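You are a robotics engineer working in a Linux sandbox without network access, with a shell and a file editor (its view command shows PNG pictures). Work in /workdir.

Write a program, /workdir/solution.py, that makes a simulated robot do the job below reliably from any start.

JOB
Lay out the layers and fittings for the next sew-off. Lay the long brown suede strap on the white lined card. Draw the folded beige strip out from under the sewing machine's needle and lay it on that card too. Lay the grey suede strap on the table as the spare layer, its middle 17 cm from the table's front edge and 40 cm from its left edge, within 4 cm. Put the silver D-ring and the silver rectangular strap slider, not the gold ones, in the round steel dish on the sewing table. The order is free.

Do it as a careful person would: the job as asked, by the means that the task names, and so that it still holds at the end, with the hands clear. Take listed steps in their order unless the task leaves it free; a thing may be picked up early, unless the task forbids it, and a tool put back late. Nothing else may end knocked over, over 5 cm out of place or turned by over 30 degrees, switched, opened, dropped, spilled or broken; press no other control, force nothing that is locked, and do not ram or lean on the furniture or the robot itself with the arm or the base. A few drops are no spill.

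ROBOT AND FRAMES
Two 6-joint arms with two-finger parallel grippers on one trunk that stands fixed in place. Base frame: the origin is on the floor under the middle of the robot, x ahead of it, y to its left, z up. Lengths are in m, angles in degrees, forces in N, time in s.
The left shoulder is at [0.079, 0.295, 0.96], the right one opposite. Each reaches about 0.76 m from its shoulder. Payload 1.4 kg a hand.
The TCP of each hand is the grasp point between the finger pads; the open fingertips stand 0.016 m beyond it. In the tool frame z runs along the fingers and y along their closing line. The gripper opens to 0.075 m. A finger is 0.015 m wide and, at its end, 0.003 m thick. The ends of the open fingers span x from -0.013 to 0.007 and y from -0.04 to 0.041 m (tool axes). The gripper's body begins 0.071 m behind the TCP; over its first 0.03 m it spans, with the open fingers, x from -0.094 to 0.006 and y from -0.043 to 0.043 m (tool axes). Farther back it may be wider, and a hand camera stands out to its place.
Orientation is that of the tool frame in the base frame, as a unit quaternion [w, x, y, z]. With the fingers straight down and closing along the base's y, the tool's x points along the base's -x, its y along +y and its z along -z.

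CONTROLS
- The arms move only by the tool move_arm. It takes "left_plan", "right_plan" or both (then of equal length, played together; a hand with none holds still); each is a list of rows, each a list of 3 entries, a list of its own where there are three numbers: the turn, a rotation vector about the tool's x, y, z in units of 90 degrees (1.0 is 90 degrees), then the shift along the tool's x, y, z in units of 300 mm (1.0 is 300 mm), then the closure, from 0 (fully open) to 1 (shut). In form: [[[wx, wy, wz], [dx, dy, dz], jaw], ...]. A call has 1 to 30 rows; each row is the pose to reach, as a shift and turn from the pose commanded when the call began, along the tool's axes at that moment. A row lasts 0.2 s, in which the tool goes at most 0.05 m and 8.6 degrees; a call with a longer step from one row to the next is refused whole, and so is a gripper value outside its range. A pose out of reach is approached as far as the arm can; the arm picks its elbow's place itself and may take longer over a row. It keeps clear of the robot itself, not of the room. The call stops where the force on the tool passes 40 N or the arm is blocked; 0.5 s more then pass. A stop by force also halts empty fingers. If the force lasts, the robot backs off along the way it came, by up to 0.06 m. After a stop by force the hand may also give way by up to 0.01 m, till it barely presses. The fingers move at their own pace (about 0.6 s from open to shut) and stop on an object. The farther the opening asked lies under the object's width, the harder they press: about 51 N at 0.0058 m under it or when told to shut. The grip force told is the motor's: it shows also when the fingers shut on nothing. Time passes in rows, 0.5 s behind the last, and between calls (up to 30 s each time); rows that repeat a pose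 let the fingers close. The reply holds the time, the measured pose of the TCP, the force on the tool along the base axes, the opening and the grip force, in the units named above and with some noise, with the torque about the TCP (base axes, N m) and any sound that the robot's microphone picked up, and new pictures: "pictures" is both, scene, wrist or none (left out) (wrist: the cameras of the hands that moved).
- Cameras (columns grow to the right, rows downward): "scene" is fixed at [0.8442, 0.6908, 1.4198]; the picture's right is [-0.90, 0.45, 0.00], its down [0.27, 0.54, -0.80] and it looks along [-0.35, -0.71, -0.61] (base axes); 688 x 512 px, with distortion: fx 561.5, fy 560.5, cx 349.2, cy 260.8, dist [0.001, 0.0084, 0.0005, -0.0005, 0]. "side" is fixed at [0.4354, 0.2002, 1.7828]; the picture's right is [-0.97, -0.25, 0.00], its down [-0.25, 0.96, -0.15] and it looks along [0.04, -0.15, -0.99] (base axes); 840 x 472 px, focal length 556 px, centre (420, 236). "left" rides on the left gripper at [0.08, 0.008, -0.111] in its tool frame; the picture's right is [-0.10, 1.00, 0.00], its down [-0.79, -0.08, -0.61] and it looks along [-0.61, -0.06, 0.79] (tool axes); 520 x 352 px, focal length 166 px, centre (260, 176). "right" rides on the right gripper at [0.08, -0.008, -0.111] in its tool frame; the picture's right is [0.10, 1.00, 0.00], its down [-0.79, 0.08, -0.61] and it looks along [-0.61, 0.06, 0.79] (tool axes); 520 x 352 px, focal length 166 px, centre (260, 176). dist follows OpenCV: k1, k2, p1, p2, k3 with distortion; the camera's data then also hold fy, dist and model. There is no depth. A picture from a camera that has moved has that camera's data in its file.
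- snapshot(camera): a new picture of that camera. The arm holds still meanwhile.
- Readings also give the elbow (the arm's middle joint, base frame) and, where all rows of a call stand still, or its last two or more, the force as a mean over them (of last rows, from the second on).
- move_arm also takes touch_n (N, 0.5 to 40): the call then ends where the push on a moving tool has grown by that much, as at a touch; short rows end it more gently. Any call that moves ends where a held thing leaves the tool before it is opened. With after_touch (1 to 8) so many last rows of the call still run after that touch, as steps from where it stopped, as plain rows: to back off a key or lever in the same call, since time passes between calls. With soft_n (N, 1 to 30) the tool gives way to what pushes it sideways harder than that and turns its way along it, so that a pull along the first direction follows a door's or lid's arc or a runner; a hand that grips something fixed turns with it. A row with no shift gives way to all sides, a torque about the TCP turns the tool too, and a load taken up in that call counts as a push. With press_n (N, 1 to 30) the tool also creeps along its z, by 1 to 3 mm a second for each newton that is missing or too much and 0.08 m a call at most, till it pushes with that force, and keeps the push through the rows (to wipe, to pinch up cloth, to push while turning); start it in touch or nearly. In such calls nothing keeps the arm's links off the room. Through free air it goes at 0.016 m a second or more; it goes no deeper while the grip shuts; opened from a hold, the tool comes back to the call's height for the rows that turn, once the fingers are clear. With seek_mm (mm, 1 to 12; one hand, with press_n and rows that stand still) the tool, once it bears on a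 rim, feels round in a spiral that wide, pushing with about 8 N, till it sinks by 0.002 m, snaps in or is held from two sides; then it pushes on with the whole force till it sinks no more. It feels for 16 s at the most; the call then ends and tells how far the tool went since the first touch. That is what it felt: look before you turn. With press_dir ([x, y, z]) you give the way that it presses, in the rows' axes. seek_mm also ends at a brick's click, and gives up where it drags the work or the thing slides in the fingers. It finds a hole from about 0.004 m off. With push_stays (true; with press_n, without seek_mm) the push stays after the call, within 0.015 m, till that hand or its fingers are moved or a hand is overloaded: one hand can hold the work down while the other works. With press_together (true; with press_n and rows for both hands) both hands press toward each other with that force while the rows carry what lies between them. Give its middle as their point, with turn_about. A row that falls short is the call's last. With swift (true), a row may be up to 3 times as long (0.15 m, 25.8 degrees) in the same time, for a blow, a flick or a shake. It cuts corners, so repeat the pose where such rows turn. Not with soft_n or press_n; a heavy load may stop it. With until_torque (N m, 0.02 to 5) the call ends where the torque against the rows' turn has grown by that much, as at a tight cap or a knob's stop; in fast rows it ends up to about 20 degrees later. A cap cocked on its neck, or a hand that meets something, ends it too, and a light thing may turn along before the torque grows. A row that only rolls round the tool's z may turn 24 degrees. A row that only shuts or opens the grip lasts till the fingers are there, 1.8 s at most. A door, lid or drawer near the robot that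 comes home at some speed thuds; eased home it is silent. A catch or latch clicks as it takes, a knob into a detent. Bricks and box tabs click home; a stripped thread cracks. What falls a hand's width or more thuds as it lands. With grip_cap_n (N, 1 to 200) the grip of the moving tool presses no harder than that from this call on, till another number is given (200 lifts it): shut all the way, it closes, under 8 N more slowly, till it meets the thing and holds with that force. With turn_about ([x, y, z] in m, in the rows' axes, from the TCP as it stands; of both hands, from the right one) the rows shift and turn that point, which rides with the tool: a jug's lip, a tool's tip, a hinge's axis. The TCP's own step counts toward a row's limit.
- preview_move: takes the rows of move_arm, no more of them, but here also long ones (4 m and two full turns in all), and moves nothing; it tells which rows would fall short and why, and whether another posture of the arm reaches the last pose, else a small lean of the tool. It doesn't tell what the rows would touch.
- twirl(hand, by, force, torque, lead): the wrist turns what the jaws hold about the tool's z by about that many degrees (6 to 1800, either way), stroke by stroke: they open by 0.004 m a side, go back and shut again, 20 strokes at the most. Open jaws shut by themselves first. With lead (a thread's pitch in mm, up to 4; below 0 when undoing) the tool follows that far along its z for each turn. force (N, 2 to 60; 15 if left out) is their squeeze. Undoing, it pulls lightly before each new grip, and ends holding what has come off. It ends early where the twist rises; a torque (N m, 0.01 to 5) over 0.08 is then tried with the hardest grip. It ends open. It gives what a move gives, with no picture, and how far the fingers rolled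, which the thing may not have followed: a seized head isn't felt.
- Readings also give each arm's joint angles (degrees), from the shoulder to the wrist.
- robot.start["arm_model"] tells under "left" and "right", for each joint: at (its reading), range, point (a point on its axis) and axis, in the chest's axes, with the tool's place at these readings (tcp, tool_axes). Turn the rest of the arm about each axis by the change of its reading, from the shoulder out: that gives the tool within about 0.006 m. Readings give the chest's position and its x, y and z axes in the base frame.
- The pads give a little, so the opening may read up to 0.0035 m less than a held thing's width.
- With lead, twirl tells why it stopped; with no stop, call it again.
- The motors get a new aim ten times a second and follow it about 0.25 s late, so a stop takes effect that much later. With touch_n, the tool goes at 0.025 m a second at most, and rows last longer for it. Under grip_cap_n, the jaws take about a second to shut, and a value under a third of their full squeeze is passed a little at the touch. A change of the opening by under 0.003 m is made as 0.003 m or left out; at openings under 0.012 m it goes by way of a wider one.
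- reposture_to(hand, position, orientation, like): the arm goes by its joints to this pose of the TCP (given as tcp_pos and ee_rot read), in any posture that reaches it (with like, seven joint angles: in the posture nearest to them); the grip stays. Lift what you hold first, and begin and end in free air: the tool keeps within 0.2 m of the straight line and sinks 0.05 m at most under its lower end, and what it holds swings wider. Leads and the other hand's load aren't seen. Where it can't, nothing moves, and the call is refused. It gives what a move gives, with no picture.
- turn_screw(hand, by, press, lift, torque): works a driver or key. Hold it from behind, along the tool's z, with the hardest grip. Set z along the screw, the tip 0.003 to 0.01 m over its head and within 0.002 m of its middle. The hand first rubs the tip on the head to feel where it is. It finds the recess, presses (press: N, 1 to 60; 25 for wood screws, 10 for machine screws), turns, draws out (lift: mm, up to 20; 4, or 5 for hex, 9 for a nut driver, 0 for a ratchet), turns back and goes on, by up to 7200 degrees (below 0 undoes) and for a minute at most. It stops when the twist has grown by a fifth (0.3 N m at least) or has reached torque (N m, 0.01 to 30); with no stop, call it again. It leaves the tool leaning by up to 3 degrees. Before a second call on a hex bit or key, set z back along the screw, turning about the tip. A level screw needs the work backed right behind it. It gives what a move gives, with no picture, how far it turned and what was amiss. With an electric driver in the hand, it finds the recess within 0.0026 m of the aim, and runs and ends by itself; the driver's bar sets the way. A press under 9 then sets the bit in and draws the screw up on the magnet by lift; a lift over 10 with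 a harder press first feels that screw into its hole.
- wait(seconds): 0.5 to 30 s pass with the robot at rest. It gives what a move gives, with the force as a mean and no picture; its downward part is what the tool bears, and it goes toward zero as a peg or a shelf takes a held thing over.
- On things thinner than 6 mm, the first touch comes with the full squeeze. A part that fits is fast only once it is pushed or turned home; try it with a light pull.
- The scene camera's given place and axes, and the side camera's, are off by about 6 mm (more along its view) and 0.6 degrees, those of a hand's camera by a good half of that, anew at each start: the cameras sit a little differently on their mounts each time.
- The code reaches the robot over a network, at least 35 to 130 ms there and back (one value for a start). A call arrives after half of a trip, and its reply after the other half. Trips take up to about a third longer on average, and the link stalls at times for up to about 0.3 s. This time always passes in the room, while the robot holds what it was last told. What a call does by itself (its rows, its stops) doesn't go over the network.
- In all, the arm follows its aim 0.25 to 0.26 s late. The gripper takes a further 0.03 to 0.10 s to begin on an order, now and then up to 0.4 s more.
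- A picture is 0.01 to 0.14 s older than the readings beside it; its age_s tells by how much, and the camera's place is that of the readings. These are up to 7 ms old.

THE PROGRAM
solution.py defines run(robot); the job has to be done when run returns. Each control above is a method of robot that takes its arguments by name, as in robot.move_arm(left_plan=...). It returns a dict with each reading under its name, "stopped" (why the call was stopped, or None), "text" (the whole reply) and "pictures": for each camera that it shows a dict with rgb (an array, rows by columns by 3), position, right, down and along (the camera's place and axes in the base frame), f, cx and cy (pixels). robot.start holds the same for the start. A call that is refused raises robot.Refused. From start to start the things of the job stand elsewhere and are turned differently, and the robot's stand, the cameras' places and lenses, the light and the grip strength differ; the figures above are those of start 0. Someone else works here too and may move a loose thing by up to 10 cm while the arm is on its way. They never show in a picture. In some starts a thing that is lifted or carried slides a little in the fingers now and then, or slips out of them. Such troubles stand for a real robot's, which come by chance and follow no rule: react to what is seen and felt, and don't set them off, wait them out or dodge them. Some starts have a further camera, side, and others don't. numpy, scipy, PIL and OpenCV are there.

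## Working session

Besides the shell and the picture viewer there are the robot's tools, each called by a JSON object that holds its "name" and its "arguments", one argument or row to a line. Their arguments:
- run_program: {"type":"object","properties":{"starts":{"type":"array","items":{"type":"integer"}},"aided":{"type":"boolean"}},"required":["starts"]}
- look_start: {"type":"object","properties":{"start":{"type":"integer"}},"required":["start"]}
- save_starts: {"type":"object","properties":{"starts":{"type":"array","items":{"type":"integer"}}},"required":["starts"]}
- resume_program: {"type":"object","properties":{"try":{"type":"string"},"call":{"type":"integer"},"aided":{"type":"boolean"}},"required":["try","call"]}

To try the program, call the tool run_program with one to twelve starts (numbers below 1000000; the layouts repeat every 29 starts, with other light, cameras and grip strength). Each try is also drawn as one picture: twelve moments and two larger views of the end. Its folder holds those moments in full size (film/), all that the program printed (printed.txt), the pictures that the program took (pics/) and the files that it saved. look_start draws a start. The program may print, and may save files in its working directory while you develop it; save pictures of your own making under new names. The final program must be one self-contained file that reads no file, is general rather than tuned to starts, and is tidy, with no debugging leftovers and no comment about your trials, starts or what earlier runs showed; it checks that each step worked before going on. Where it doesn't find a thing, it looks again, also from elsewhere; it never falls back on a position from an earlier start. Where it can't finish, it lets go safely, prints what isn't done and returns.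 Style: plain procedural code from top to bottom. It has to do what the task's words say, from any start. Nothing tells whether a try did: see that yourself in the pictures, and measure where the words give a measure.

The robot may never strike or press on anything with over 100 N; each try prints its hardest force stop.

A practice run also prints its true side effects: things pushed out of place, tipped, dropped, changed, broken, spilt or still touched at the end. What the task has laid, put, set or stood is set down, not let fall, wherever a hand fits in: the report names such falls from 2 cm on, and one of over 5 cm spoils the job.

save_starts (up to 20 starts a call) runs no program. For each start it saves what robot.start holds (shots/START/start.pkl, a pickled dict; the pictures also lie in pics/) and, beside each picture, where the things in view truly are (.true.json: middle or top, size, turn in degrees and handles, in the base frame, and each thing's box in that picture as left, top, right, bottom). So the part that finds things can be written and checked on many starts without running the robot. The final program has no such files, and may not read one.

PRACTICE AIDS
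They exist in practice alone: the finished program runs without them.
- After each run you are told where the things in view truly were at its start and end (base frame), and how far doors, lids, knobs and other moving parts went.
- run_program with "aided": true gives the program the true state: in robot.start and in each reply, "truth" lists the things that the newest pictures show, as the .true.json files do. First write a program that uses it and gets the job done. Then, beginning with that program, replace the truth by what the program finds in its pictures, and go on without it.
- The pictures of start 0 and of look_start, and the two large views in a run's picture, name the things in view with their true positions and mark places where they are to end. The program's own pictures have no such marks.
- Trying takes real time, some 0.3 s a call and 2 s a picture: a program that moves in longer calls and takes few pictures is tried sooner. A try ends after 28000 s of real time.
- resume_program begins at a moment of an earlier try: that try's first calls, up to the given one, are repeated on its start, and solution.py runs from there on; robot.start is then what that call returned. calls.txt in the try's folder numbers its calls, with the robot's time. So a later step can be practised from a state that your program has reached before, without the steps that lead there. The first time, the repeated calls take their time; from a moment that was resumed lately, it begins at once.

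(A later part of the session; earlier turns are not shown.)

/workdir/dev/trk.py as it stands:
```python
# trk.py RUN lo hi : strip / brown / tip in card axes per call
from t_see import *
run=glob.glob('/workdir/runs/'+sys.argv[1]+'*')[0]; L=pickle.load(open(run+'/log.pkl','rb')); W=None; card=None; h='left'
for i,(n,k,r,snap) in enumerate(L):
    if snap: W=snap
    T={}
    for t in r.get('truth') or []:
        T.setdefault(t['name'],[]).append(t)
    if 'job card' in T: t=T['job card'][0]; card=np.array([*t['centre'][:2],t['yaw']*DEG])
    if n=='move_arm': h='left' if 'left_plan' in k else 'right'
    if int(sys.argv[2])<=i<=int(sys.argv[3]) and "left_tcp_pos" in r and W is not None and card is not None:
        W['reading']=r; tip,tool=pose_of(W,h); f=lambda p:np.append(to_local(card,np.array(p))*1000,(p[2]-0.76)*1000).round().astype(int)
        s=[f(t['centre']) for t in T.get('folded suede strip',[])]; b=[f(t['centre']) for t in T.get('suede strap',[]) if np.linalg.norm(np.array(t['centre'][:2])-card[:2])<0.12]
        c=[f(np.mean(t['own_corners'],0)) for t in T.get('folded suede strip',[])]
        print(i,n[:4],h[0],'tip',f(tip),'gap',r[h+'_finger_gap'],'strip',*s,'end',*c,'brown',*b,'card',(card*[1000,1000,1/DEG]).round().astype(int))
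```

```bash
cd /workdir/dev && grep -v " find " ../runs/060_start355/say.txt | cut -c1-160; python3 trk.py 060_start355 20 70 | cut -c1-170
```

```text
14 strip [0.0084 0.0369] brown [ 0.0058 -0.0014]
14 ===== beige strip
14 pinch beige strip left cost 4.6 tilt -14 offset -0.000
17 pinch beige strip left cost 4.4 tilt -10 offset -0.000
20 pinch beige strip left cost 4.5 tilt -14 offset -0.000
27 touch [ 0.0013 -0.0002  0.0029] 0 0.008
29 gap 0.005 53.6 [0.0012 0.0011 0.01  ]
32 lay cost 0.0 tilt -14 heading 291
46 touch [ 0.0003  0.0012 -0.0002] 0 0.01
47 release 0.0048 [-0.0009  0.0028  0.0133]
53   rides [0.34 0.68] 7306 [6.23 9.31 7.48]
55 ===== final
61   in dish D-ring (array([0.445, 0.044, 3.617]), 0.65)
61   in dish strap slider (array([0.477, 0.011, 2.648]), 0.74)
62 PRINT [np.True_, np.True_, np.True_, np.True_, np.True_]
62 cpu 9 real 162
20 move l tip [  4 -38  43] gap 0.075 strip [-10 -36  11] end [ 46 -42  36] brown [-9  4  8] card [294 291 -70]
21 move l tip [  5 -38  44] gap 0.0601 strip [-10 -36  11] end [ 46 -42  36] brown [-9  4  8] card [294 291 -70]
22 move l tip [  8 -35  18] gap 0.0601 strip [-10 -36  11] end [ 46 -42  36] brown [-9  4  8] card [294 291 -70]
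23 move l tip [  4 -37  13] gap 0.0601 strip [-10 -36  11] end [ 46 -42  36] brown [-9  4  8] card [294 291 -70]
24 move l tip [  6 -34  10] gap 0.0601 strip [-10 -37  11] end [ 45 -44  37] brown [-9  4  9] card [294 291 -70]
25 move l tip [  6 -33   5] gap 0.0601 strip [ -9 -36  11] end [ 47 -42  35] brown [-8  7  8] card [294 291 -70]
26 move l tip [  6 -34   3] gap 0.0601 strip [ -9 -36  11] end [ 47 -42  34] brown [-8  6  7] card [294 291 -70]
27 move l tip [  5 -34   9] gap 0.0601 strip [-10 -37  11] end [ 45 -42  37] brown [-9  7  9] card [294 291 -70]
28 move l tip [  5 -34  10] gap 0.005 strip [  1 -40  30] end [ 48 -40  36] brown [-10   5   8] card [294 291 -70]
29 move l tip [  3 -35  29] gap 0.005 strip [  0 -41  49] end [ 46 -41  55] brown [-10   5   8] card [294 291 -70]
32 move l tip [ -1 -17  55] gap 0.0048 strip [ -2 -24  75] end [ 43 -18  82] brown [-10   5   8] card [294 291 -70]
33 wait l tip [ -1 -17  55] gap 0.0048 strip [ -2 -23  76] end [ 43 -18  82] brown [-10   5   8] card [294 291 -70]
35 move l tip [ -1 -17  52] gap 0.0048 strip [ -2 -24  73] end [ 43 -17  78] brown [-10   5   8] card [294 291 -70]
36 move l tip [ -1 -14  48] gap 0.0048 strip [ -2 -21  69] end [ 43 -14  75] brown [-10   5   8] card [294 291 -70]
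37 move l tip [ -3 -17  43] gap 0.0048 strip [ -4 -23  64] end [ 41 -17  70] brown [-10   5   8] card [294 291 -70]
38 move l tip [ -3 -17  38] gap 0.0048 strip [ -4 -23  59] end [ 41 -17  64] brown [-10   5   8] card [294 291 -70]
39 move l tip [ -2 -17  32] gap 0.0048 strip [ -3 -22  54] end [ 41 -16  59] brown [-10   5   8] card [294 291 -70]
40 move l tip [ -2 -17  27] gap 0.0048 strip [ -4 -24  48] end [ 41 -17  53] brown [-10   5   8] card [294 291 -70]
41 move l tip [ -2 -17  23] gap 0.0048 strip [ -3 -23  44] end [ 41 -17  49] brown [-10   5   8] card [294 291 -70]
42 move l tip [ -1 -17  18] gap 0.0048 strip [ -3 -23  39] end [ 42 -17  45] brown [-10   5   8] card [294 291 -70]
43 move l tip [ -3 -18  12] gap 0.0048 strip [ -4 -24  34] end [ 41 -17  40] brown [-11   5   8] card [294 291 -70]
44 move l tip [ -2 -17  10] gap 0.0048 strip [ -2 -25  31] end [ 42 -17  37] brown [-11   6   7] card [294 292 -70]
45 move l tip [  1 -17   8] gap 0.0048 strip [  0 -24  31] end [ 44 -17  35] brown [-9  7  6] card [293 295 -70]
46 move l tip [  1 -17  14] gap 0.0048 strip [  1 -23  36] end [ 45 -17  40] brown [-9  5  8] card [292 297 -70]
47 move l tip [  2 -17  14] gap 0.0462 strip [-14 -23  16] end [ 39 -19  49] brown [-11  13   8] card [292 297 -70]
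48 wait l tip [  2 -17  14] gap 0.0462 strip [-14 -23  16] end [ 39 -19  49] brown [-11  13   8] card [292 297 -70]
50 move l tip [ 18 -18  81] gap 0.0462 strip [-13 -23  16] end [ 39 -19  49] brown [-11  13   8] card [292 297 -70]
51 wait l tip [ 18 -18  81] gap 0.0462 strip [-13 -23  16] end [ 39 -19  49] brown [-11  13   8] card [292 297 -70]
53 move l tip [-155   61  238] gap 0.0462 strip [-13 -23  16] end [ 39 -19  49] brown [-11  13   8] card [292 297 -70]
57 move l tip [286  74  91] gap 0.0462 strip [-13 -23  16] end [ 39 -19  49] brown [-11  13   8] card [292 297 -70]
58 move l tip [286  75  92] gap 0.075 strip [-13 -23  16] end [ 39 -19  49] brown [-11  13   8] card [292 297 -70]
59 wait l tip [286  75  92] gap 0.075 strip [-13 -23  16] end [ 39 -19  49] brown [-11  13   8] card [292 297 -70]
61 move l tip [-153   63  238] gap 0.075 strip [-13 -23  16] end [ 39 -19  49] brown [-11  13   8] card [292 297 -70]
```

```bash
cd /workdir/dev && python3 final.py && cp ../solution.py final_061.py && mkdir -p backup_061 && cp p[1-6]_*.py backup_061/ && diff final_053.py final_061.py; cat endv.py
```

```text
1476 lines; longest 129 ; over 130: 0 ; triple blanks 0
66a67
> TOUCH_FORCE = 6  # in N; more than the joints' friction shows while the hand sinks freely
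887c888
<     """Sink to a pose in small steps till the hand stops following, within so much below and above the pose."""
---
>     """Sink to a pose in small steps till the hand presses or stops following, within so much below and above the pose."""
894c895,896
<         if height < -below or lag > 0.04 or height < above and stalls >= (1 if height < 0.002 else 2):
---
>         touching = world["reading"][hand + "_force"][2] > TOUCH_FORCE or stalls >= (1 if height < 0.002 else 2)
>         if height < -below or lag > 0.04 or height < above and touching:
1192,1193c1194,1195
< def is_in_place(world, name):
<     """Whether a thing, where it was last seen, lies as the job asks."""
---
> def is_in_place(world, name, margin=0.0):
>     """Whether a thing, where it was last seen, lies as the job asks; a layer with this much to spare."""
1196a1199,1200
>     if name in FITTINGS:
>         return np.linalg.norm(local) < DISH_RADIUS - 0.015
1198,1199c1202,1203
<         return np.linalg.norm(local - SPARE_SPOT) < 0.03
<     return np.linalg.norm(local / (DISH_RADIUS - 0.015 if name in FITTINGS else (0.042, 0.034))) < 1
---
>         return np.linalg.norm(local - SPARE_SPOT) < 0.03 - margin
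>     return np.linalg.norm(local / (0.042 - margin, 0.034 - margin)) < 1
1240c1244,1246
<     if name not in (BROWN, GREY):  # fingertips that press hard skid as they shut
---
>     if name == STRIP and name in world and is_near(world, CARD, pinch["tip"], pinch["gap"] / 2):
>         ease_up(world, hand, pinch["tool"], 0.004)  # a fingertip that rests on the card turns it as the fingers shut
>     elif name not in (BROWN, GREY):  # fingertips that press hard skid as they shut
1271c1277
<         if name not in world or DESTINATION[name] not in world or is_in_place(world, name):
---
>         if name not in world or DESTINATION[name] not in world or is_in_place(world, name, 0.008):
# endv.py RUN... : zoomed crops of the last fixed-camera pictures round the card and the grey strap
from t_see import *
ims=[]
for run in sys.argv[1:]:
    L=getlog(run)
    i=[k for k,l in enumerate(L) if l[0]=='snapshot' and 'scene' in l[2]['pictures']][-1]
    w,p=at(L,i); cam=camera_of(w,p); rgb=L[i][2]['pictures']['scene']['rgb']
    for n in (CARD,GREY):
        c=project(cam,at_height(w[n],0.77)); s=cam['f']*0.11/np.linalg.norm(at_height(w[n],0.77)-cam['position'])
        M=np.array([[s/110,0,c[0]-s],[0,s/110,c[1]-s*0.75]])
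        im=cv2.warpAffine(np.clip(rgb*1.35,0,255).astype(np.uint8),M,(220,165),flags=cv2.INTER_CUBIC|cv2.WARP_INVERSE_MAP)
        cv2.putText(im,run[9:],(3,14),0,0.5,(255,255,255),1); ims.append(im)
save('a.png',tile(ims,6))
```

{"name": "run_program", "arguments": {
  "starts": [362,363,364,365,366,367,368,369,370,371,384,413]
}}

```text
start 362: the program ran to its end; ended at 372 s after 234 calls; force stops 0; side effects: none; picture: runs/061_start362/film.png
truly, at the start (base frame, m): suede strap middle [0.55, 0.21, 0.761], its own corners [[0.474, 0.227, 0.763], [0.477, 0.182, 0.761], [0.626, 0.193, 0.761], [0.623, 0.238, 0.763]], 100% lying open; job card middle [0.542, 0.044, 0.76], turned 7.0 degrees; folded suede strip middle [0.802, -0.05, 0.83], its own corners [[0.857, -0.031, 0.859], [0.857, -0.069, 0.859], [0.855, -0.069, 0.861], [0.855, -0.032, 0.861]], 45% lying open; suede strap middle [0.531, 0.399, 0.761], its own corners [[0.458, 0.427, 0.763], [0.454, 0.382, 0.761], [0.603, 0.37, 0.761], [0.607, 0.415, 0.763]], 100% lying open; sewing table front top [0.51, -0.15, 0.76], turned -90.0 degrees; D-ring middle [0.539, -0.165, 0.762], turned -102.0 degrees; fittings dish middle [0.476, -0.319, 0.781], turned -121.0 degrees; strap slider middle [0.625, -0.113, 0.762], turned -143.0 degrees
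truly, at the end (base frame, m): suede strap middle [0.549, 0.029, 0.765], its own corners [[0.472, 0.044, 0.765], [0.476, -0.001, 0.764], [0.625, 0.015, 0.761], [0.62, 0.059, 0.764]], 100% lying open; job card middle [0.544, 0.044, 0.76], turned 7.0 degrees; folded suede strip middle [0.551, 0.062, 0.772], its own corners [[0.6, 0.093, 0.798], [0.607, 0.057, 0.804], [0.605, 0.059, 0.804], [0.598, 0.095, 0.798]], 45% lying open; suede strap middle [0.548, 0.216, 0.767], its own corners [[0.474, 0.238, 0.762], [0.474, 0.193, 0.761], [0.622, 0.193, 0.77], [0.622, 0.238, 0.769]], 98% lying open; sewing table front top [0.51, -0.15, 0.76], turned -90.0 degrees; D-ring middle [0.48, -0.299, 0.776], turned -102.0 degrees; fittings dish middle [0.476, -0.319, 0.781], turned -121.0 degrees; strap slider middle [0.475, -0.344, 0.776], turned -139.0 degrees
truly, parts that move: leather clip jaw turns from 0 (shut) to 28 (open) degrees: -0 at the start, -0 to -0 on the way, -0 at the end; slide plate slides from 0 (shut) to 50 (open) mm: 0 at the start, 0 to 0 on the way, 0 at the end; thread tension dial turns from 0 (shut) to 240 (open) degrees: -0 at the start, -0 to -0 on the way, 0 at the end; presser foot thumb screw turns from 0 (shut) to 90 (open) degrees: 0 at the start, 0 to 0 on the way, 0 at the end; presser foot slides from 0 (shut) to 12 (open) mm: 11.4 at the start, 11.4 to 11.7 on the way, 11.7 at the end; zigzag slider slides from 0 (shut) to 36 (open) mm: 0 at the start, 0 to 0 on the way, 0 at the end; foot pressure knob turns from 0 (shut) to 180 (open) degrees: 90 at the start, 90 to 90 on the way, 90 at the end; stitch length dial turns from 0 (shut) to 250 (open) degrees: 200 at the start, 200 to 200 on the way, 200 at the end
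All is laid out.

start 363: the program ran to its end; ended at 364 s after 247 calls; force stops 0; side effects: none; picture: runs/061_start363/film.png
truly, at the start (base frame, m): suede strap middle [0.5, 0.16, 0.761], its own corners [[0.424, 0.177, 0.763], [0.427, 0.132, 0.761], [0.576, 0.143, 0.761], [0.573, 0.188, 0.763]], 100% lying open; job card middle [0.443, -0.015, 0.76], turned 43.0 degrees; folded suede strip middle [0.752, -0.1, 0.83], its own corners [[0.807, -0.081, 0.859], [0.807, -0.119, 0.859], [0.805, -0.119, 0.861], [0.805, -0.082, 0.861]], 45% lying open; suede strap middle [0.481, 0.349, 0.761], its own corners [[0.408, 0.377, 0.763], [0.404, 0.332, 0.761], [0.553, 0.32, 0.761], [0.557, 0.365, 0.763]], 100% lying open; sewing table front top [0.46, -0.2, 0.76], turned -90.0 degrees; D-ring middle [0.463, -0.162, 0.762], turned -14.0 degrees; fittings dish middle [0.468, -0.297, 0.781], turned 44.0 degrees; strap slider middle [0.579, -0.036, 0.762], turned 61.0 degrees; zigzag slider middle [0.701, -0.2, 1.001], slid to 0.0 (shut 0.0, open 0.036); thread tension dial middle [0.71, -0.138, 0.926], turned to -0.0 degrees (shut 0.0, open 240.0); thread take-up lever middle [0.733, -0.107, 0.997], turned to 0.0 degrees (shut -25.0, open 60.0); stitch length dial middle [0.702, -0.322, 0.972], turned to 200.0 degrees (shut 0.0, open 250.0)
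truly, at the end (base frame, m): suede strap middle [0.457, -0.028, 0.767], its own corners [[0.391, -0.068, 0.762], [0.424, -0.098, 0.761], [0.523, 0.013, 0.766], [0.489, 0.042, 0.769]], 100% lying open; job card middle [0.445, -0.013, 0.76], turned 42.0 degrees; folded suede strip middle [0.43, -0.007, 0.772], its own corners [[0.458, 0.046, 0.797], [0.481, 0.017, 0.803], [0.481, 0.015, 0.803], [0.457, 0.044, 0.797]], 44% lying open; suede strap middle [0.499, 0.165, 0.767], its own corners [[0.425, 0.187, 0.762], [0.425, 0.142, 0.761], [0.573, 0.142, 0.77], [0.574, 0.187, 0.769]], 99% lying open; sewing table front top [0.46, -0.2, 0.76], turned -90.0 degrees; D-ring middle [0.465, -0.273, 0.776], turned -20.0 degrees; fittings dish middle [0.468, -0.297, 0.781], turned 44.0 degrees; strap slider middle [0.465, -0.322, 0.776], turned 69.0 degrees; stitch length dial middle [0.702, -0.322, 0.972], turned to 200.0 degrees (shut 0.0, open 250.0); reverse button middle [0.705, -0.322, 0.917], slid to -0.0 (shut 0.0, open 0.007); power switch middle [0.705, -0.332, 0.882], slid to 0.02 (shut 0.0, open 0.02)
truly, parts that move: zigzag slider slides from 0 (shut) to 36 (open) mm: 0 at the start, 0 to 0 on the way, 0 at the end; thread tension dial turns from 0 (shut) to 240 (open) degrees: -0 at the start, -0 to -0 on the way, 0 at the end; thread take-up lever turns from -25 (shut) to 60 (open) degrees: 0 at the start, 0 to 0.1 on the way, 0.1 at the end; stitch length dial turns from 0 (shut) to 250 (open) degrees: 200 at the start, 200 to 200 on the way, 200 at the end; reverse button slides from 0 (shut) to 7 (open) mm: -0 at the start, -0 to -0 on the way, -0 at the end; power switch slides from 0 (shut) to 20 (open) mm: 20 at the start, 20 to 20 on the way, 20 at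 the end; leather clip jaw turns from 0 (shut) to 28 (open) degrees: -0 at the start, -0 to -0 on the way, -0 at the end; slide plate slides from 0 (shut) to 50 (open) mm: 0 at the start, 0 to 0 on the way, 0 at the end
All is laid out.

start 364: the program ran to its end; ended at 365 s after 240 calls; force stops 0; side effects: none; picture: runs/061_start364/film.png
truly, at the start (base frame, m): suede strap middle [0.55, 0.16, 0.761], its own corners [[0.474, 0.177, 0.763], [0.477, 0.132, 0.761], [0.626, 0.143, 0.761], [0.623, 0.188, 0.763]], 100% lying open; job card middle [0.508, 0.075, 0.76], turned -179.0 degrees; folded suede strip middle [0.802, -0.1, 0.83], its own corners [[0.857, -0.081, 0.859], [0.857, -0.119, 0.859], [0.855, -0.119, 0.861], [0.855, -0.082, 0.861]], 45% lying open; suede strap middle [0.531, 0.349, 0.761], its own corners [[0.458, 0.377, 0.763], [0.454, 0.332, 0.761], [0.603, 0.32, 0.761], [0.607, 0.365, 0.763]], 100% lying open; sewing table front top [0.51, -0.2, 0.76], turned -90.0 degrees; D-ring middle [0.404, 0.039, 0.762], turned -41.0 degrees; fittings dish middle [0.517, -0.318, 0.781], turned -69.0 degrees; strap slider middle [0.471, -0.052, 0.762], turned -9.0 degrees
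truly, at the end (base frame, m): suede strap middle [0.511, 0.05, 0.767], its own corners [[0.434, 0.048, 0.763], [0.448, 0.006, 0.761], [0.589, 0.054, 0.766], [0.574, 0.096, 0.769]], 100% lying open; job card middle [0.509, 0.073, 0.76], turned -178.0 degrees; folded suede strip middle [0.505, 0.091, 0.772], its own corners [[0.559, 0.114, 0.797], [0.559, 0.077, 0.805], [0.558, 0.078, 0.805], [0.558, 0.115, 0.798]], 44% lying open; suede strap middle [0.545, 0.166, 0.767], its own corners [[0.472, 0.19, 0.762], [0.471, 0.145, 0.761], [0.619, 0.141, 0.77], [0.62, 0.186, 0.77]], 98% lying open; sewing table front top [0.51, -0.2, 0.76], turned -90.0 degrees; D-ring middle [0.515, -0.295, 0.776], turned -40.0 degrees; fittings dish middle [0.517, -0.318, 0.781], turned -69.0 degrees; strap slider middle [0.515, -0.339, 0.776], turned 10.0 degrees
truly, parts that move: leather clip jaw turns from 0 (shut) to 28 (open) degrees: -0 at the start, -0 to -0 on the way, -0 at the end; slide plate slides from 0 (shut) to 50 (open) mm: 0 at the start, 0 to 0 on the way, 0 at the end; thread tension dial turns from 0 (shut) to 240 (open) degrees: -0 at the start, -0 to -0 on the way, 0 at the end; needle bar slides from -24 (shut) to 10 (open) mm: -0 at the start, -0 to -0 on the way, -0 at the end; zigzag slider slides from 0 (shut) to 36 (open) mm: 0 at the start, 0 to 0 on the way, 0 at the end; presser foot slides from 0 (shut) to 12 (open) mm: 11.4 at the start, 11.4 to 11.7 on the way, 11.7 at the end; foot pressure knob turns from 0 (shut) to 180 (open) degrees: 90 at the start, 90 to 90 on the way, 90 at the end; stitch length dial turns from 0 (shut) to 250 (open) degrees: 200 at the start, 200 to 200 on the way, 200 at the end
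All is laid out.

start 365: the program ran to its end; ended at 367 s after 241 calls; force stops 0; side effects: none; picture: runs/061_start365/film.png
truly, at the start (base frame, m): suede strap middle [0.55, 0.21, 0.761], its own corners [[0.474, 0.227, 0.763], [0.477, 0.182, 0.761], [0.626, 0.193, 0.761], [0.623, 0.238, 0.763]], 100% lying open; job card middle [0.596, 0.042, 0.76], turned -41.0 degrees; folded suede strip middle [0.802, -0.05, 0.83], its own corners [[0.857, -0.031, 0.859], [0.857, -0.069, 0.859], [0.855, -0.069, 0.861], [0.855, -0.032, 0.861]], 45% lying open; suede strap middle [0.531, 0.399, 0.761], its own corners [[0.458, 0.427, 0.763], [0.454, 0.382, 0.761], [0.603, 0.37, 0.761], [0.607, 0.415, 0.763]], 100% lying open; sewing table front top [0.51, -0.15, 0.76], turned -90.0 degrees; D-ring middle [0.43, 0.025, 0.762], turned -10.0 degrees; fittings dish middle [0.599, -0.299, 0.781], turned -163.0 degrees; strap slider middle [0.611, -0.103, 0.762], turned 113.0 degrees
truly, at the end (base frame, m): suede strap middle [0.579, 0.025, 0.767], its own corners [[0.536, 0.09, 0.762], [0.507, 0.056, 0.761], [0.622, -0.039, 0.765], [0.65, -0.004, 0.77]], 100% lying open; job card middle [0.597, 0.041, 0.76], turned -41.0 degrees; folded suede strip middle [0.606, 0.05, 0.776], its own corners [[0.665, 0.054, 0.795], [0.655, 0.018, 0.795], [0.651, 0.017, 0.813], [0.662, 0.053, 0.811]], 45% lying open; suede strap middle [0.546, 0.214, 0.767], its own corners [[0.472, 0.235, 0.763], [0.473, 0.19, 0.761], [0.621, 0.192, 0.77], [0.62, 0.237, 0.769]], 100% lying open; sewing table front top [0.51, -0.15, 0.76], turned -90.0 degrees; D-ring middle [0.594, -0.271, 0.776], turned -11.0 degrees; fittings dish middle [0.599, -0.299, 0.781],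 turned -163.0 degrees; strap slider middle [0.592, -0.314, 0.776], turned 130.0 degrees
truly, parts that move: leather clip jaw turns from 0 (shut) to 28 (open) degrees: -0 at the start, -0 to -0 on the way, -0 at the end; slide plate slides from 0 (shut) to 50 (open) mm: 0 at the start, 0 to 0 on the way, 0 at the end; thread tension dial turns from 0 (shut) to 240 (open) degrees: -0 at the start, -0 to -0 on the way, 0 at the end; presser foot thumb screw turns from 0 (shut) to 90 (open) degrees: 0 at the start, 0 to 0 on the way, 0 at the end; presser foot slides from 0 (shut) to 12 (open) mm: 11.4 at the start, 11.4 to 11.7 on the way, 11.7 at the end; zigzag slider slides from 0 (shut) to 36 (open) mm: 0 at the start, 0 to 0 on the way, 0 at the end; foot pressure knob turns from 0 (shut) to 180 (open) degrees: 90 at the start, 90 to 90 on the way, 90 at the end; needle bar slides from -24 (shut) to 10 (open) mm: -0 at the start, -0 to -0 on the way, -0 at the end
All is laid out.

start 366: the program ran to its end; ended at 413 s after 271 calls; force stops 0; side effects: none; picture: runs/061_start366/film.png
truly, at the start (base frame, m): suede strap middle [0.5, 0.26, 0.761], its own corners [[0.424, 0.277, 0.763], [0.427, 0.232, 0.761], [0.576, 0.243, 0.761], [0.573, 0.288, 0.763]], 100% lying open; job card middle [0.414, 0.092, 0.76], turned 20.0 degrees; folded suede strip middle [0.752, 0.0, 0.83], its own corners [[0.807, 0.019, 0.859], [0.807, -0.019, 0.859], [0.805, -0.019, 0.861], [0.805, 0.018, 0.861]], 45% lying open; suede strap middle [0.481, 0.449, 0.761], its own corners [[0.408, 0.477, 0.763], [0.404, 0.432, 0.761], [0.553, 0.42, 0.761], [0.557, 0.465, 0.763]], 100% lying open; sewing table front top [0.46, -0.1, 0.76], turned -90.0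 degrees; D-ring middle [0.453, -0.029, 0.762], turned 77.0 degrees; fittings dish middle [0.427, -0.22, 0.781], turned 51.0 degrees; strap slider middle [0.567, -0.022, 0.762], turned -155.0 degrees; zigzag slider middle [0.701, -0.1, 1.001], slid to 0.0 (shut 0.0, open 0.036)
truly, at the end (base frame, m): suede strap middle [0.425, 0.074, 0.766], its own corners [[0.347, 0.071, 0.762], [0.362, 0.028, 0.761], [0.503, 0.078, 0.765], [0.487, 0.12, 0.769]], 100% lying open; job card middle [0.418, 0.091, 0.76], turned 21.0 degrees; folded suede strip middle [0.408, 0.102, 0.771], its own corners [[0.451, 0.143, 0.796], [0.465, 0.109, 0.801], [0.464, 0.108, 0.801], [0.45, 0.142, 0.797]], 46% lying open; suede strap middle [0.498, 0.262, 0.765], its own corners [[0.424, 0.284, 0.762], [0.424, 0.239, 0.762], [0.573, 0.239, 0.768], [0.573, 0.284, 0.767]], 100% lying open; sewing table front top [0.46, -0.1, 0.76], turned -90.0 degrees; D-ring middle [0.422, -0.201, 0.776], turned 101.0 degrees; fittings dish middle [0.427, -0.22, 0.781], turned 51.0 degrees; strap slider middle [0.428, -0.24, 0.776], turned -150.0 degrees; suede brush middle [0.65, -0.6, 0.776], turned -10.0 degrees
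truly, parts that move: zigzag slider slides from 0 (shut) to 36 (open) mm: 0 at the start, 0 to 0 on the way, 0 at the end; slide plate slides from 0 (shut) to 50 (open) mm: 0 at the start, 0 to 0 on the way, 0 at the end; leather clip jaw turns from 0 (shut) to 28 (open) degrees: -0 at the start, -0 to -0 on the way, -0 at the end; thread tension dial turns from 0 (shut) to 240 (open) degrees: -0 at the start, -0 to -0 on the way, 0 at the end; presser foot thumb screw turns from 0 (shut) to 90 (open) degrees: 0 at the start, 0 to 0 on the way, 0 at the end; presser foot slides from 0 (shut) to 12 (open) mm: 11.4 at the start, 11.4 to 11.7 on the way, 11.7 at the end; foot pressure knob turns from 0 (shut) to 180 (open) degrees: 90 at the start, 90 to 90 on the way, 90 at the end; drop feed knob turns from 0 (shut) to 90 (open) degrees: 0 at the start, 0 to 0 on the way, 0 at the end
Mishap: the fingers missed the strap slider.
All is laid out.

start 367: the program ran to its end; ended at 392 s after 263 calls; force stops 0; side effects: none; picture: runs/061_start367/film.png
truly, at the start (base frame, m): suede strap middle [0.5, 0.26, 0.761], its own corners [[0.424, 0.277, 0.763], [0.427, 0.232, 0.761], [0.576, 0.243, 0.761], [0.573, 0.288, 0.763]], 100% lying open; job card middle [0.431, -0.098, 0.76], turned -11.0 degrees; folded suede strip middle [0.752, 0.001, 0.83], its own corners [[0.807, 0.019, 0.859], [0.807, -0.018, 0.859], [0.805, -0.019, 0.861], [0.805, 0.019, 0.861]], 45% lying open; suede strap middle [0.48, 0.449, 0.761], its own corners [[0.408, 0.477, 0.763], [0.404, 0.432, 0.761], [0.553, 0.421, 0.761], [0.557, 0.465, 0.763]], 100% lying open; sewing table front top [0.46, -0.1, 0.76], turned -90.0 degrees; D-ring middle [0.374, -0.196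, 0.762], turned -59.0 degrees; fittings dish middle [0.477, -0.305, 0.781], turned 88.0 degrees; strap slider middle [0.541, -0.182, 0.762], turned -5.0 degrees; stitch length dial middle [0.702, -0.222, 0.972], turned to 200.0 degrees (shut 0.0, open 250.0); zigzag slider middle [0.701, -0.1, 1.001], slid to 0.0 (shut 0.0, open 0.036); reverse button middle [0.705, -0.222, 0.917], slid to -0.0 (shut 0.0, open 0.007); power switch middle [0.705, -0.232, 0.882], slid to 0.02 (shut 0.0, open 0.02); drop feed knob middle [0.693, -0.205, 0.832], turned to 0.0 degrees (shut 0.0, open 90.0); bobbin winder latch middle [0.729, -0.224, 1.051], slid to 0.0 (shut 0.0, open 0.008)
truly, at the end (base frame, m): suede strap middle [0.429, -0.113, 0.765], its own corners [[0.36, -0.076, 0.767], [0.351, -0.12, 0.766], [0.497, -0.15, 0.761], [0.506, -0.106, 0.763]], 100% lying open; job card middle [0.436, -0.103, 0.76], turned -11.0 degrees; folded suede strip middle [0.448, -0.08, 0.777], its own corners [[0.509, -0.071, 0.792], [0.502, -0.107, 0.799], [0.5, -0.103, 0.814], [0.507, -0.068, 0.806]], 46% lying open; suede strap middle [0.498, 0.261, 0.764], its own corners [[0.424, 0.283, 0.763], [0.424, 0.238, 0.763], [0.573, 0.238, 0.767], [0.573, 0.283, 0.766]], 100% lying open; sewing table front top [0.46, -0.1, 0.76], turned -90.0 degrees; D-ring middle [0.477, -0.278, 0.776], turned -61.0 degrees; fittings dish middle [0.477, -0.305, 0.781], turned 88.0 degrees; strap slider middle [0.476, -0.332, 0.776], turned -10.0 degrees; suede brush middle [0.65, -0.6, 0.776], turned -10.0 degrees
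truly, parts that move: stitch length dial turns from 0 (shut) to 250 (open) degrees: 200 at the start, 200 to 200 on the way, 200 at the end; zigzag slider slides from 0 (shut) to 36 (open) mm: 0 at the start, 0 to 0 on the way, 0 at the end; reverse button slides from 0 (shut) to 7 (open) mm: -0 at the start, -0 to -0 on the way, -0 at the end; power switch slides from 0 (shut) to 20 (open) mm: 20 at the start, 20 to 20 on the way, 20 at the end; drop feed knob turns from 0 (shut) to 90 (open) degrees: 0 at the start, 0 to 0 on the way, 0 at the end; bobbin winder latch slides from 0 (shut) to 8 (open) mm: 0 at the start, 0 to 0 on the way, 0 at the end; slide plate slides from 0 (shut) to 50 (open) mm: 0 at the start, 0 to 0 on the way, 0 at the end; leather clip jaw turns from 0 (shut) to 28 (open) degrees: -0 at the start, -0 to -0 on the way, -0 at the end
All is laid out.

start 368: the program ran to its end; ended at 401 s after 276 calls; force stops 0; side effects: none; picture: runs/061_start368/film.png
truly, at the start (base frame, m): suede strap middle [0.45, 0.21, 0.761], its own corners [[0.374, 0.227, 0.763], [0.377, 0.182, 0.761], [0.526, 0.193, 0.761], [0.523, 0.238, 0.763]], 100% lying open; job card middle [0.423, 0.059, 0.76], turned 35.0 degrees; folded suede strip middle [0.702, -0.05, 0.83], its own corners [[0.757, -0.031, 0.859], [0.757, -0.069, 0.859], [0.755, -0.069, 0.861], [0.755, -0.032, 0.861]], 45% lying open; suede strap middle [0.431, 0.399, 0.761], its own corners [[0.358, 0.427, 0.763], [0.354, 0.382, 0.761], [0.503, 0.37, 0.761], [0.507, 0.415, 0.763]], 100% lying open; sewing table front top [0.41, -0.15, 0.76], turned -90.0 degrees; D-ring middle [0.323, -0.094, 0.762], turned 63.0 degrees; fittings dish middle [0.436, -0.348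, 0.781], turned 51.0 degrees; strap slider middle [0.532, -0.094, 0.762], turned -118.0 degrees; zigzag slider middle [0.651, -0.15, 1.001], slid to 0.0 (shut 0.0, open 0.036); stitch length dial middle [0.652, -0.272, 0.972], turned to 200.0 degrees (shut 0.0, open 250.0); thread tension dial middle [0.66, -0.088, 0.926], turned to -0.0 degrees (shut 0.0, open 240.0); reverse button middle [0.655, -0.272, 0.917], slid to -0.0 (shut 0.0, open 0.007); drop feed knob middle [0.643, -0.255, 0.832], turned to 0.0 degrees (shut 0.0, open 90.0); power switch middle [0.655, -0.282, 0.882], slid to 0.02 (shut 0.0, open 0.02); doubled suede offcut middle [0.639, 0.149, 0.762], its own corners [[0.685, 0.198, 0.761], [0.704, 0.161, 0.761], [0.699, 0.155, 0.762], [0.68, 0.193, 0.762]], 55% lying open; doubled suede offcut middle [0.623, 0.225, 0.762], its own corners [[0.679, 0.252, 0.761], [0.683, 0.208, 0.761], [0.674, 0.209, 0.762], [0.669, 0.253, 0.762]], 55% lying open
truly, at the end (base frame, m): suede strap middle [0.433, 0.042, 0.767], its own corners [[0.357, 0.025, 0.761], [0.38, -0.014, 0.761], [0.509, 0.06, 0.768], [0.486, 0.098, 0.77]], 100% lying open; job card middle [0.432, 0.054, 0.76], turned 42.0 degrees; folded suede strip middle [0.419, 0.061, 0.776], its own corners [[0.454, 0.116, 0.785], [0.475, 0.087, 0.797], [0.473, 0.09, 0.802], [0.451, 0.118, 0.789]], 45% lying open; suede strap middle [0.448, 0.216, 0.767], its own corners [[0.373, 0.237, 0.762], [0.374, 0.192, 0.761], [0.522, 0.195, 0.77], [0.522, 0.239, 0.769]], 99% lying open; sewing table front top [0.41, -0.15, 0.76], turned -90.0 degrees; D-ring middle [0.438, -0.327, 0.776], turned 22.0 degrees; fittings dish middle [0.436, -0.348, 0.781], turned 51.0 degrees; strap slider middle [0.436, -0.368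, 0.776], turned -119.0 degrees; stitch length dial middle [0.652, -0.272, 0.972], turned to 200.0 degrees (shut 0.0, open 250.0); reverse button middle [0.655, -0.272, 0.917], slid to -0.0 (shut 0.0, open 0.007); hand wheel middle [0.7, -0.343, 0.99], turned to -0.1 degrees (shut 0.0, open 360.0); power switch middle [0.655, -0.282, 0.882], slid to 0.02 (shut 0.0, open 0.02); suede brush middle [0.6, -0.65, 0.776], turned -10.0 degrees; speed pedal middle [0.658, -0.51, 0.793], turned to -0.0 degrees (shut 0.0, open 10.0); bobbin winder latch middle [0.679, -0.274, 1.051], slid to 0.0 (shut 0.0, open 0.008); foot control middle [0.66, -0.51, 0.771], turned -90.0 degrees
truly, parts that move: zigzag slider slides from 0 (shut) to 36 (open) mm: 0 at the start, 0 to 0 on the way, 0 at the end; stitch length dial turns from 0 (shut) to 250 (open) degrees: 200 at the start, 200 to 200 on the way, 200 at the end; thread tension dial turns from 0 (shut) to 240 (open) degrees: -0 at the start, -0 to -0 on the way, 0 at the end; reverse button slides from 0 (shut) to 7 (open) mm: -0 at the start, -0 to -0 on the way, -0 at the end; drop feed knob turns from 0 (shut) to 90 (open) degrees: 0 at the start, 0 to 0 on the way, 0 at the end; power switch slides from 0 (shut) to 20 (open) mm: 20 at the start, 20 to 20 on the way, 20 at the end; hand wheel turns from 0 (shut) to 360 (open) degrees: -0 at the start, -0.1 to -0 on the way, -0.1 at the end; speed pedal turns from 0 (shut) to 10 (open) degrees: -0 at the start, -0 to -0 on the way, -0 at the end
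Mishap: the right hand was stopped (stopped in row 15 (right hand): the held thing left the tool; the commanded pose is now the measured one).
All is laid out.

start 369: the program ran to its end; ended at 370 s after 239 calls; force stops 0; side effects: none; picture: runs/061_start369/film.png
truly, at the start (base frame, m): suede strap middle [0.55, 0.21, 0.761], its own corners [[0.474, 0.227, 0.763], [0.477, 0.182, 0.761], [0.626, 0.193, 0.761], [0.623, 0.238, 0.763]], 100% lying open; job card middle [0.477, -0.046, 0.76], turned -22.0 degrees; folded suede strip middle [0.802, -0.05, 0.83], its own corners [[0.857, -0.031, 0.859], [0.857, -0.069, 0.859], [0.855, -0.069, 0.861], [0.855, -0.032, 0.861]], 45% lying open; suede strap middle [0.531, 0.399, 0.761], its own corners [[0.458, 0.427, 0.763], [0.454, 0.382, 0.761], [0.603, 0.37, 0.761], [0.607, 0.415, 0.763]], 100% lying open; sewing table front top [0.51, -0.15, 0.76], turned -90.0 degrees; D-ring middle [0.489, -0.23, 0.762], turned 123.0 degrees; fittings dish middle [0.509, -0.392, 0.781], turned -40.0 degrees; strap slider middle [0.527, -0.129, 0.762], turned 150.0 degrees; zigzag slider middle [0.751, -0.15, 1.001], slid to 0.0 (shut 0.0, open 0.036); stitch length dial middle [0.752, -0.272, 0.972], turned to 200.0 degrees (shut 0.0, open 250.0); reverse button middle [0.755, -0.272, 0.917], slid to -0.0 (shut 0.0, open 0.007); power switch middle [0.755, -0.282, 0.882], slid to 0.02 (shut 0.0, open 0.02); drop feed knob middle [0.743, -0.255, 0.832], turned to 0.0 degrees (shut 0.0, open 90.0)
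truly, at the end (base frame, m): suede strap middle [0.482, -0.058, 0.765], its own corners [[0.423, -0.008, 0.762], [0.405, -0.049, 0.761], [0.542, -0.108, 0.765], [0.559, -0.067, 0.77]], 100% lying open; job card middle [0.484, -0.045, 0.76], turned -23.0 degrees; folded suede strip middle [0.485, -0.026, 0.771], its own corners [[0.544, -0.027, 0.797], [0.529, -0.062, 0.801], [0.528, -0.062, 0.803], [0.543, -0.027, 0.799]], 45% lying open; suede strap middle [0.544, 0.218, 0.767], its own corners [[0.47, 0.24, 0.761], [0.47, 0.195, 0.761], [0.618, 0.195, 0.771], [0.619, 0.239, 0.77]], 99% lying open; sewing table front top [0.51, -0.15, 0.76], turned -90.0 degrees; D-ring middle [0.509, -0.371, 0.776], turned 120.0 degrees; fittings dish middle [0.509, -0.392, 0.781], turned -40.0 degrees; strap slider middle [0.507, -0.414, 0.776], turned 120.0 degrees
truly, parts that move: zigzag slider slides from 0 (shut) to 36 (open) mm: 0 at the start, 0 to 0 on the way, 0 at the end; stitch length dial turns from 0 (shut) to 250 (open) degrees: 200 at the start, 200 to 200 on the way, 200 at the end; reverse button slides from 0 (shut) to 7 (open) mm: -0 at the start, -0 to -0 on the way, -0 at the end; power switch slides from 0 (shut) to 20 (open) mm: 20 at the start, 20 to 20 on the way, 20 at the end; drop feed knob turns from 0 (shut) to 90 (open) degrees: 0 at the start, 0 to 0 on the way, 0 at the end; leather clip jaw turns from 0 (shut) to 28 (open) degrees: -0 at the start, -0 to -0 on the way, -0 at the end; slide plate slides from 0 (shut) to 50 (open) mm: 0 at the start, 0 to 0 on the way, 0 at the end; thread tension dial turns from 0 (shut) to 240 (open) degrees: -0 at the start, -0 to -0 on the way, 0 at the end
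All is laid out.

start 370: the program ran to its end; ended at 453 s after 309 calls; force stops 0; side effects: none; picture: runs/061_start370/film.png
truly, at the start (base frame, m): suede strap middle [0.5, 0.21, 0.761], its own corners [[0.424, 0.227, 0.763], [0.427, 0.182, 0.761], [0.576, 0.193, 0.761], [0.573, 0.238, 0.763]], 100% lying open; job card middle [0.542, 0.077, 0.76], turned 78.0 degrees; folded suede strip middle [0.752, -0.05, 0.83], its own corners [[0.807, -0.031, 0.859], [0.807, -0.069, 0.859], [0.805, -0.069, 0.861], [0.805, -0.032, 0.861]], 45% lying open; suede strap middle [0.481, 0.399, 0.761], its own corners [[0.408, 0.427, 0.763], [0.404, 0.382, 0.761], [0.553, 0.37, 0.761], [0.557, 0.415, 0.763]], 100% lying open; sewing table front top [0.46, -0.15, 0.76], turned -90.0 degrees; D-ring middle [0.412, -0.009, 0.762], turned 66.0 degrees; fittings dish middle [0.491, -0.399, 0.781], turned -167.0 degrees; strap slider middle [0.575, -0.25, 0.762], turned 24.0 degrees; zigzag slider middle [0.701, -0.15, 1.001], slid to 0.0 (shut 0.0, open 0.036); stitch length dial middle [0.702, -0.272, 0.972], turned to 200.0 degrees (shut 0.0, open 250.0); thread tension dial middle [0.71, -0.088, 0.926], turned to -0.0 degrees (shut 0.0, open 240.0); reverse button middle [0.705, -0.272, 0.917], slid to -0.0 (shut 0.0, open 0.007); drop feed knob middle [0.693, -0.255, 0.832], turned to 0.0 degrees (shut 0.0, open 90.0); power switch middle [0.705, -0.282, 0.882], slid to 0.02 (shut 0.0, open 0.02)
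truly, at the end (base frame, m): suede strap middle [0.554, 0.075, 0.768], its own corners [[0.517, 0.007, 0.761], [0.561, -0.002, 0.761], [0.59, 0.143, 0.768], [0.547, 0.152, 0.77]], 99% lying open; job card middle [0.542, 0.079, 0.76], turned 78.0 degrees; folded suede strip middle [0.527, 0.078, 0.774], its own corners [[0.516, 0.143, 0.785], [0.551, 0.136, 0.796], [0.551, 0.135, 0.797], [0.515, 0.142, 0.786]], 44% lying open; suede strap middle [0.503, 0.215, 0.765], its own corners [[0.428, 0.238, 0.763], [0.428, 0.193, 0.763], [0.577, 0.191, 0.766], [0.578, 0.236, 0.766]], 100% lying open; sewing table front top [0.46, -0.15, 0.76], turned -90.0 degrees; D-ring middle [0.485, -0.378, 0.776], turned 68.0 degrees; fittings dish middle [0.491, -0.399, 0.781], turned -167.0 degrees; strap slider middle [0.494, -0.424, 0.776], turned 20.0 degrees; stitch length dial middle [0.702, -0.272, 0.972], turned to 200.0 degrees (shut 0.0, open 250.0)
truly, parts that move: zigzag slider slides from 0 (shut) to 36 (open) mm: 0 at the start, 0 to 0 on the way, 0 at the end; stitch length dial turns from 0 (shut) to 250 (open) degrees: 200 at the start, 200 to 200 on the way, 200 at the end; thread tension dial turns from 0 (shut) to 240 (open) degrees: -0 at the start, -0 to -0 on the way, 0 at the end; reverse button slides from 0 (shut) to 7 (open) mm: -0 at the start, -0 to -0 on the way, -0 at the end; drop feed knob turns from 0 (shut) to 90 (open) degrees: 0 at the start, 0 to 0 on the way, 0 at the end; power switch slides from 0 (shut) to 20 (open) mm: 20 at the start, 20 to 20 on the way, 20 at the end; leather clip jaw turns from 0 (shut) to 28 (open) degrees: -0 at the start, -0 to -0 on the way, -0 at the end; slide plate slides from 0 (shut) to 50 (open) mm: 0 at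 the start, 0 to 0 on the way, 0 at the end
Mishap: the right hand was stopped (stopped in row 9 (right hand): the held thing left the tool; the commanded pose is now the measured one).
Mishap: the right hand was stopped (stopped in row 11 (right hand): the held thing left the tool; the commanded pose is now the measured one).
All is laid out.

start 371: the program ran to its end; ended at 467 s after 311 calls; force stops 0; side effects: none; picture: runs/061_start371/film.png
truly, at the start (base frame, m): suede strap middle [0.5, 0.26, 0.761], its own corners [[0.424, 0.277, 0.763], [0.427, 0.232, 0.761], [0.576, 0.243, 0.761], [0.573, 0.288, 0.763]], 100% lying open; job card middle [0.456, 0.129, 0.76], turned -19.0 degrees; folded suede strip middle [0.752, 0.001, 0.83], its own corners [[0.807, 0.019, 0.859], [0.807, -0.018, 0.859], [0.805, -0.019, 0.861], [0.805, 0.019, 0.861]], 45% lying open; suede strap middle [0.48, 0.449, 0.761], its own corners [[0.408, 0.477, 0.763], [0.404, 0.432, 0.761], [0.553, 0.421, 0.761], [0.557, 0.465, 0.763]], 100% lying open; sewing table front top [0.46, -0.1, 0.76], turned -90.0 degrees; D-ring middle [0.555, 0.102, 0.762], turned -165.0 degrees; fittings dish middle [0.459, -0.104, 0.781], turned -45.0 degrees; strap slider middle [0.472, 0.04, 0.762], turned 115.0 degrees; zigzag slider middle [0.701, -0.1, 1.001], slid to 0.0 (shut 0.0, open 0.036)
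truly, at the end (base frame, m): suede strap middle [0.455, 0.109, 0.767], its own corners [[0.384, 0.139, 0.762], [0.379, 0.095, 0.761], [0.527, 0.079, 0.767], [0.531, 0.123, 0.77]], 99% lying open; job card middle [0.459, 0.128, 0.76], turned -20.0 degrees; folded suede strip middle [0.463, 0.141, 0.776], its own corners [[0.519, 0.145, 0.802], [0.505, 0.111, 0.81], [0.505, 0.112, 0.816], [0.518, 0.147, 0.809]], 43% lying open; suede strap middle [0.499, 0.262, 0.764], its own corners [[0.425, 0.285, 0.763], [0.425, 0.24, 0.764], [0.574, 0.238, 0.766], [0.574, 0.283, 0.765]], 100% lying open; sewing table front top [0.46, -0.1, 0.76], turned -90.0 degrees; D-ring middle [0.457, -0.079, 0.776], turned 180.0 degrees; fittings dish middle [0.459, -0.104, 0.781], turned -45.0 degrees; strap slider middle [0.459, -0.127, 0.776], turned 120.0 degrees; suede brush middle [0.65, -0.6, 0.776], turned -10.0 degrees
truly, parts that move: zigzag slider slides from 0 (shut) to 36 (open) mm: 0 at the start, 0 to 0 on the way, 0 at the end; slide plate slides from 0 (shut) to 50 (open) mm: 0 at the start, 0 to 0 on the way, 0 at the end; leather clip jaw turns from 0 (shut) to 28 (open) degrees: -0 at the start, -0 to -0 on the way, -0 at the end; thread tension dial turns from 0 (shut) to 240 (open) degrees: -0 at the start, -0 to -0 on the way, 0 at the end; needle bar slides from -24 (shut) to 10 (open) mm: -0 at the start, -0 to -0 on the way, -0 at the end; presser foot thumb screw turns from 0 (shut) to 90 (open) degrees: 0 at the start, 0 to 0 on the way, 0 at the end; presser foot slides from 0 (shut) to 12 (open) mm: 11.4 at the start, 11.4 to 11.7 on the way, 11.7 at the end; foot pressure knob turns from 0 (shut) to 180 (open) degrees: 90 at the start, 90 to 90 on the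 way, 90 at the end
Mishap: the fingers missed the D-ring.
Mishap: the right hand was stopped (stopped in row 2 (right hand): the held thing left the tool; the commanded pose is now the measured one).
All is laid out.

start 384: the program ran to its end; ended at 436 s after 275 calls; force stops 0; side effects: job card was pushed out of place; picture: runs/061_start384/film.png
truly, at the start (base frame, m): suede strap middle [0.17, 0.467, 0.761], its own corners [[0.104, 0.425, 0.763], [0.138, 0.396, 0.761], [0.236, 0.509, 0.761], [0.201, 0.538, 0.763]], 100% lying open; job card middle [0.26, 0.304, 0.76], turned -73.0 degrees; folded suede strip middle [0.532, 0.462, 0.83], its own corners [[0.557, 0.514, 0.859], [0.584, 0.487, 0.859], [0.583, 0.485, 0.861], [0.556, 0.512, 0.861]], 45% lying open; suede strap middle [0.022, 0.587, 0.761], its own corners [[-0.049, 0.555, 0.763], [-0.02, 0.521, 0.761], [0.094, 0.618, 0.761], [0.065, 0.652, 0.763]], 100% lying open; sewing table front top [0.396, 0.184, 0.76], turned -45.0 degrees; D-ring middle [0.303, 0.142, 0.762], turned -114.0 degrees; fittings dish middle [0.468, 0.028, 0.781], turned 30.0 degrees; strap slider middle [0.398, 0.258, 0.762], turned -62.0 degrees; thread tension dial middle [0.529, 0.405, 0.926], turned to -0.0 degrees (shut 0.0, open 240.0); foot pressure knob middle [0.535, 0.466, 1.054], turned to 90.0 degrees (shut 0.0, open 180.0); needle bar middle [0.531, 0.458, 0.884], slid to -0.0 (shut -0.024, open 0.01); zigzag slider middle [0.566, 0.354, 1.001], slid to 0.0 (shut 0.0, open 0.036); presser foot middle [0.535, 0.467, 0.863], slid to 0.0114 (shut 0.0, open 0.012); slide plate middle [0.498, 0.49, 0.821], slid to 0.0 (shut 0.0, open 0.05); doubled suede offcut middle [0.346,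 0.557, 0.762], its own corners [[0.344, 0.624, 0.761], [0.384, 0.612, 0.761], [0.385, 0.604, 0.762], [0.345, 0.617, 0.762]], 55% lying open; presser foot lever middle [0.568, 0.499, 0.933], turned to 81.1 degrees (shut 0.0, open 85.0)
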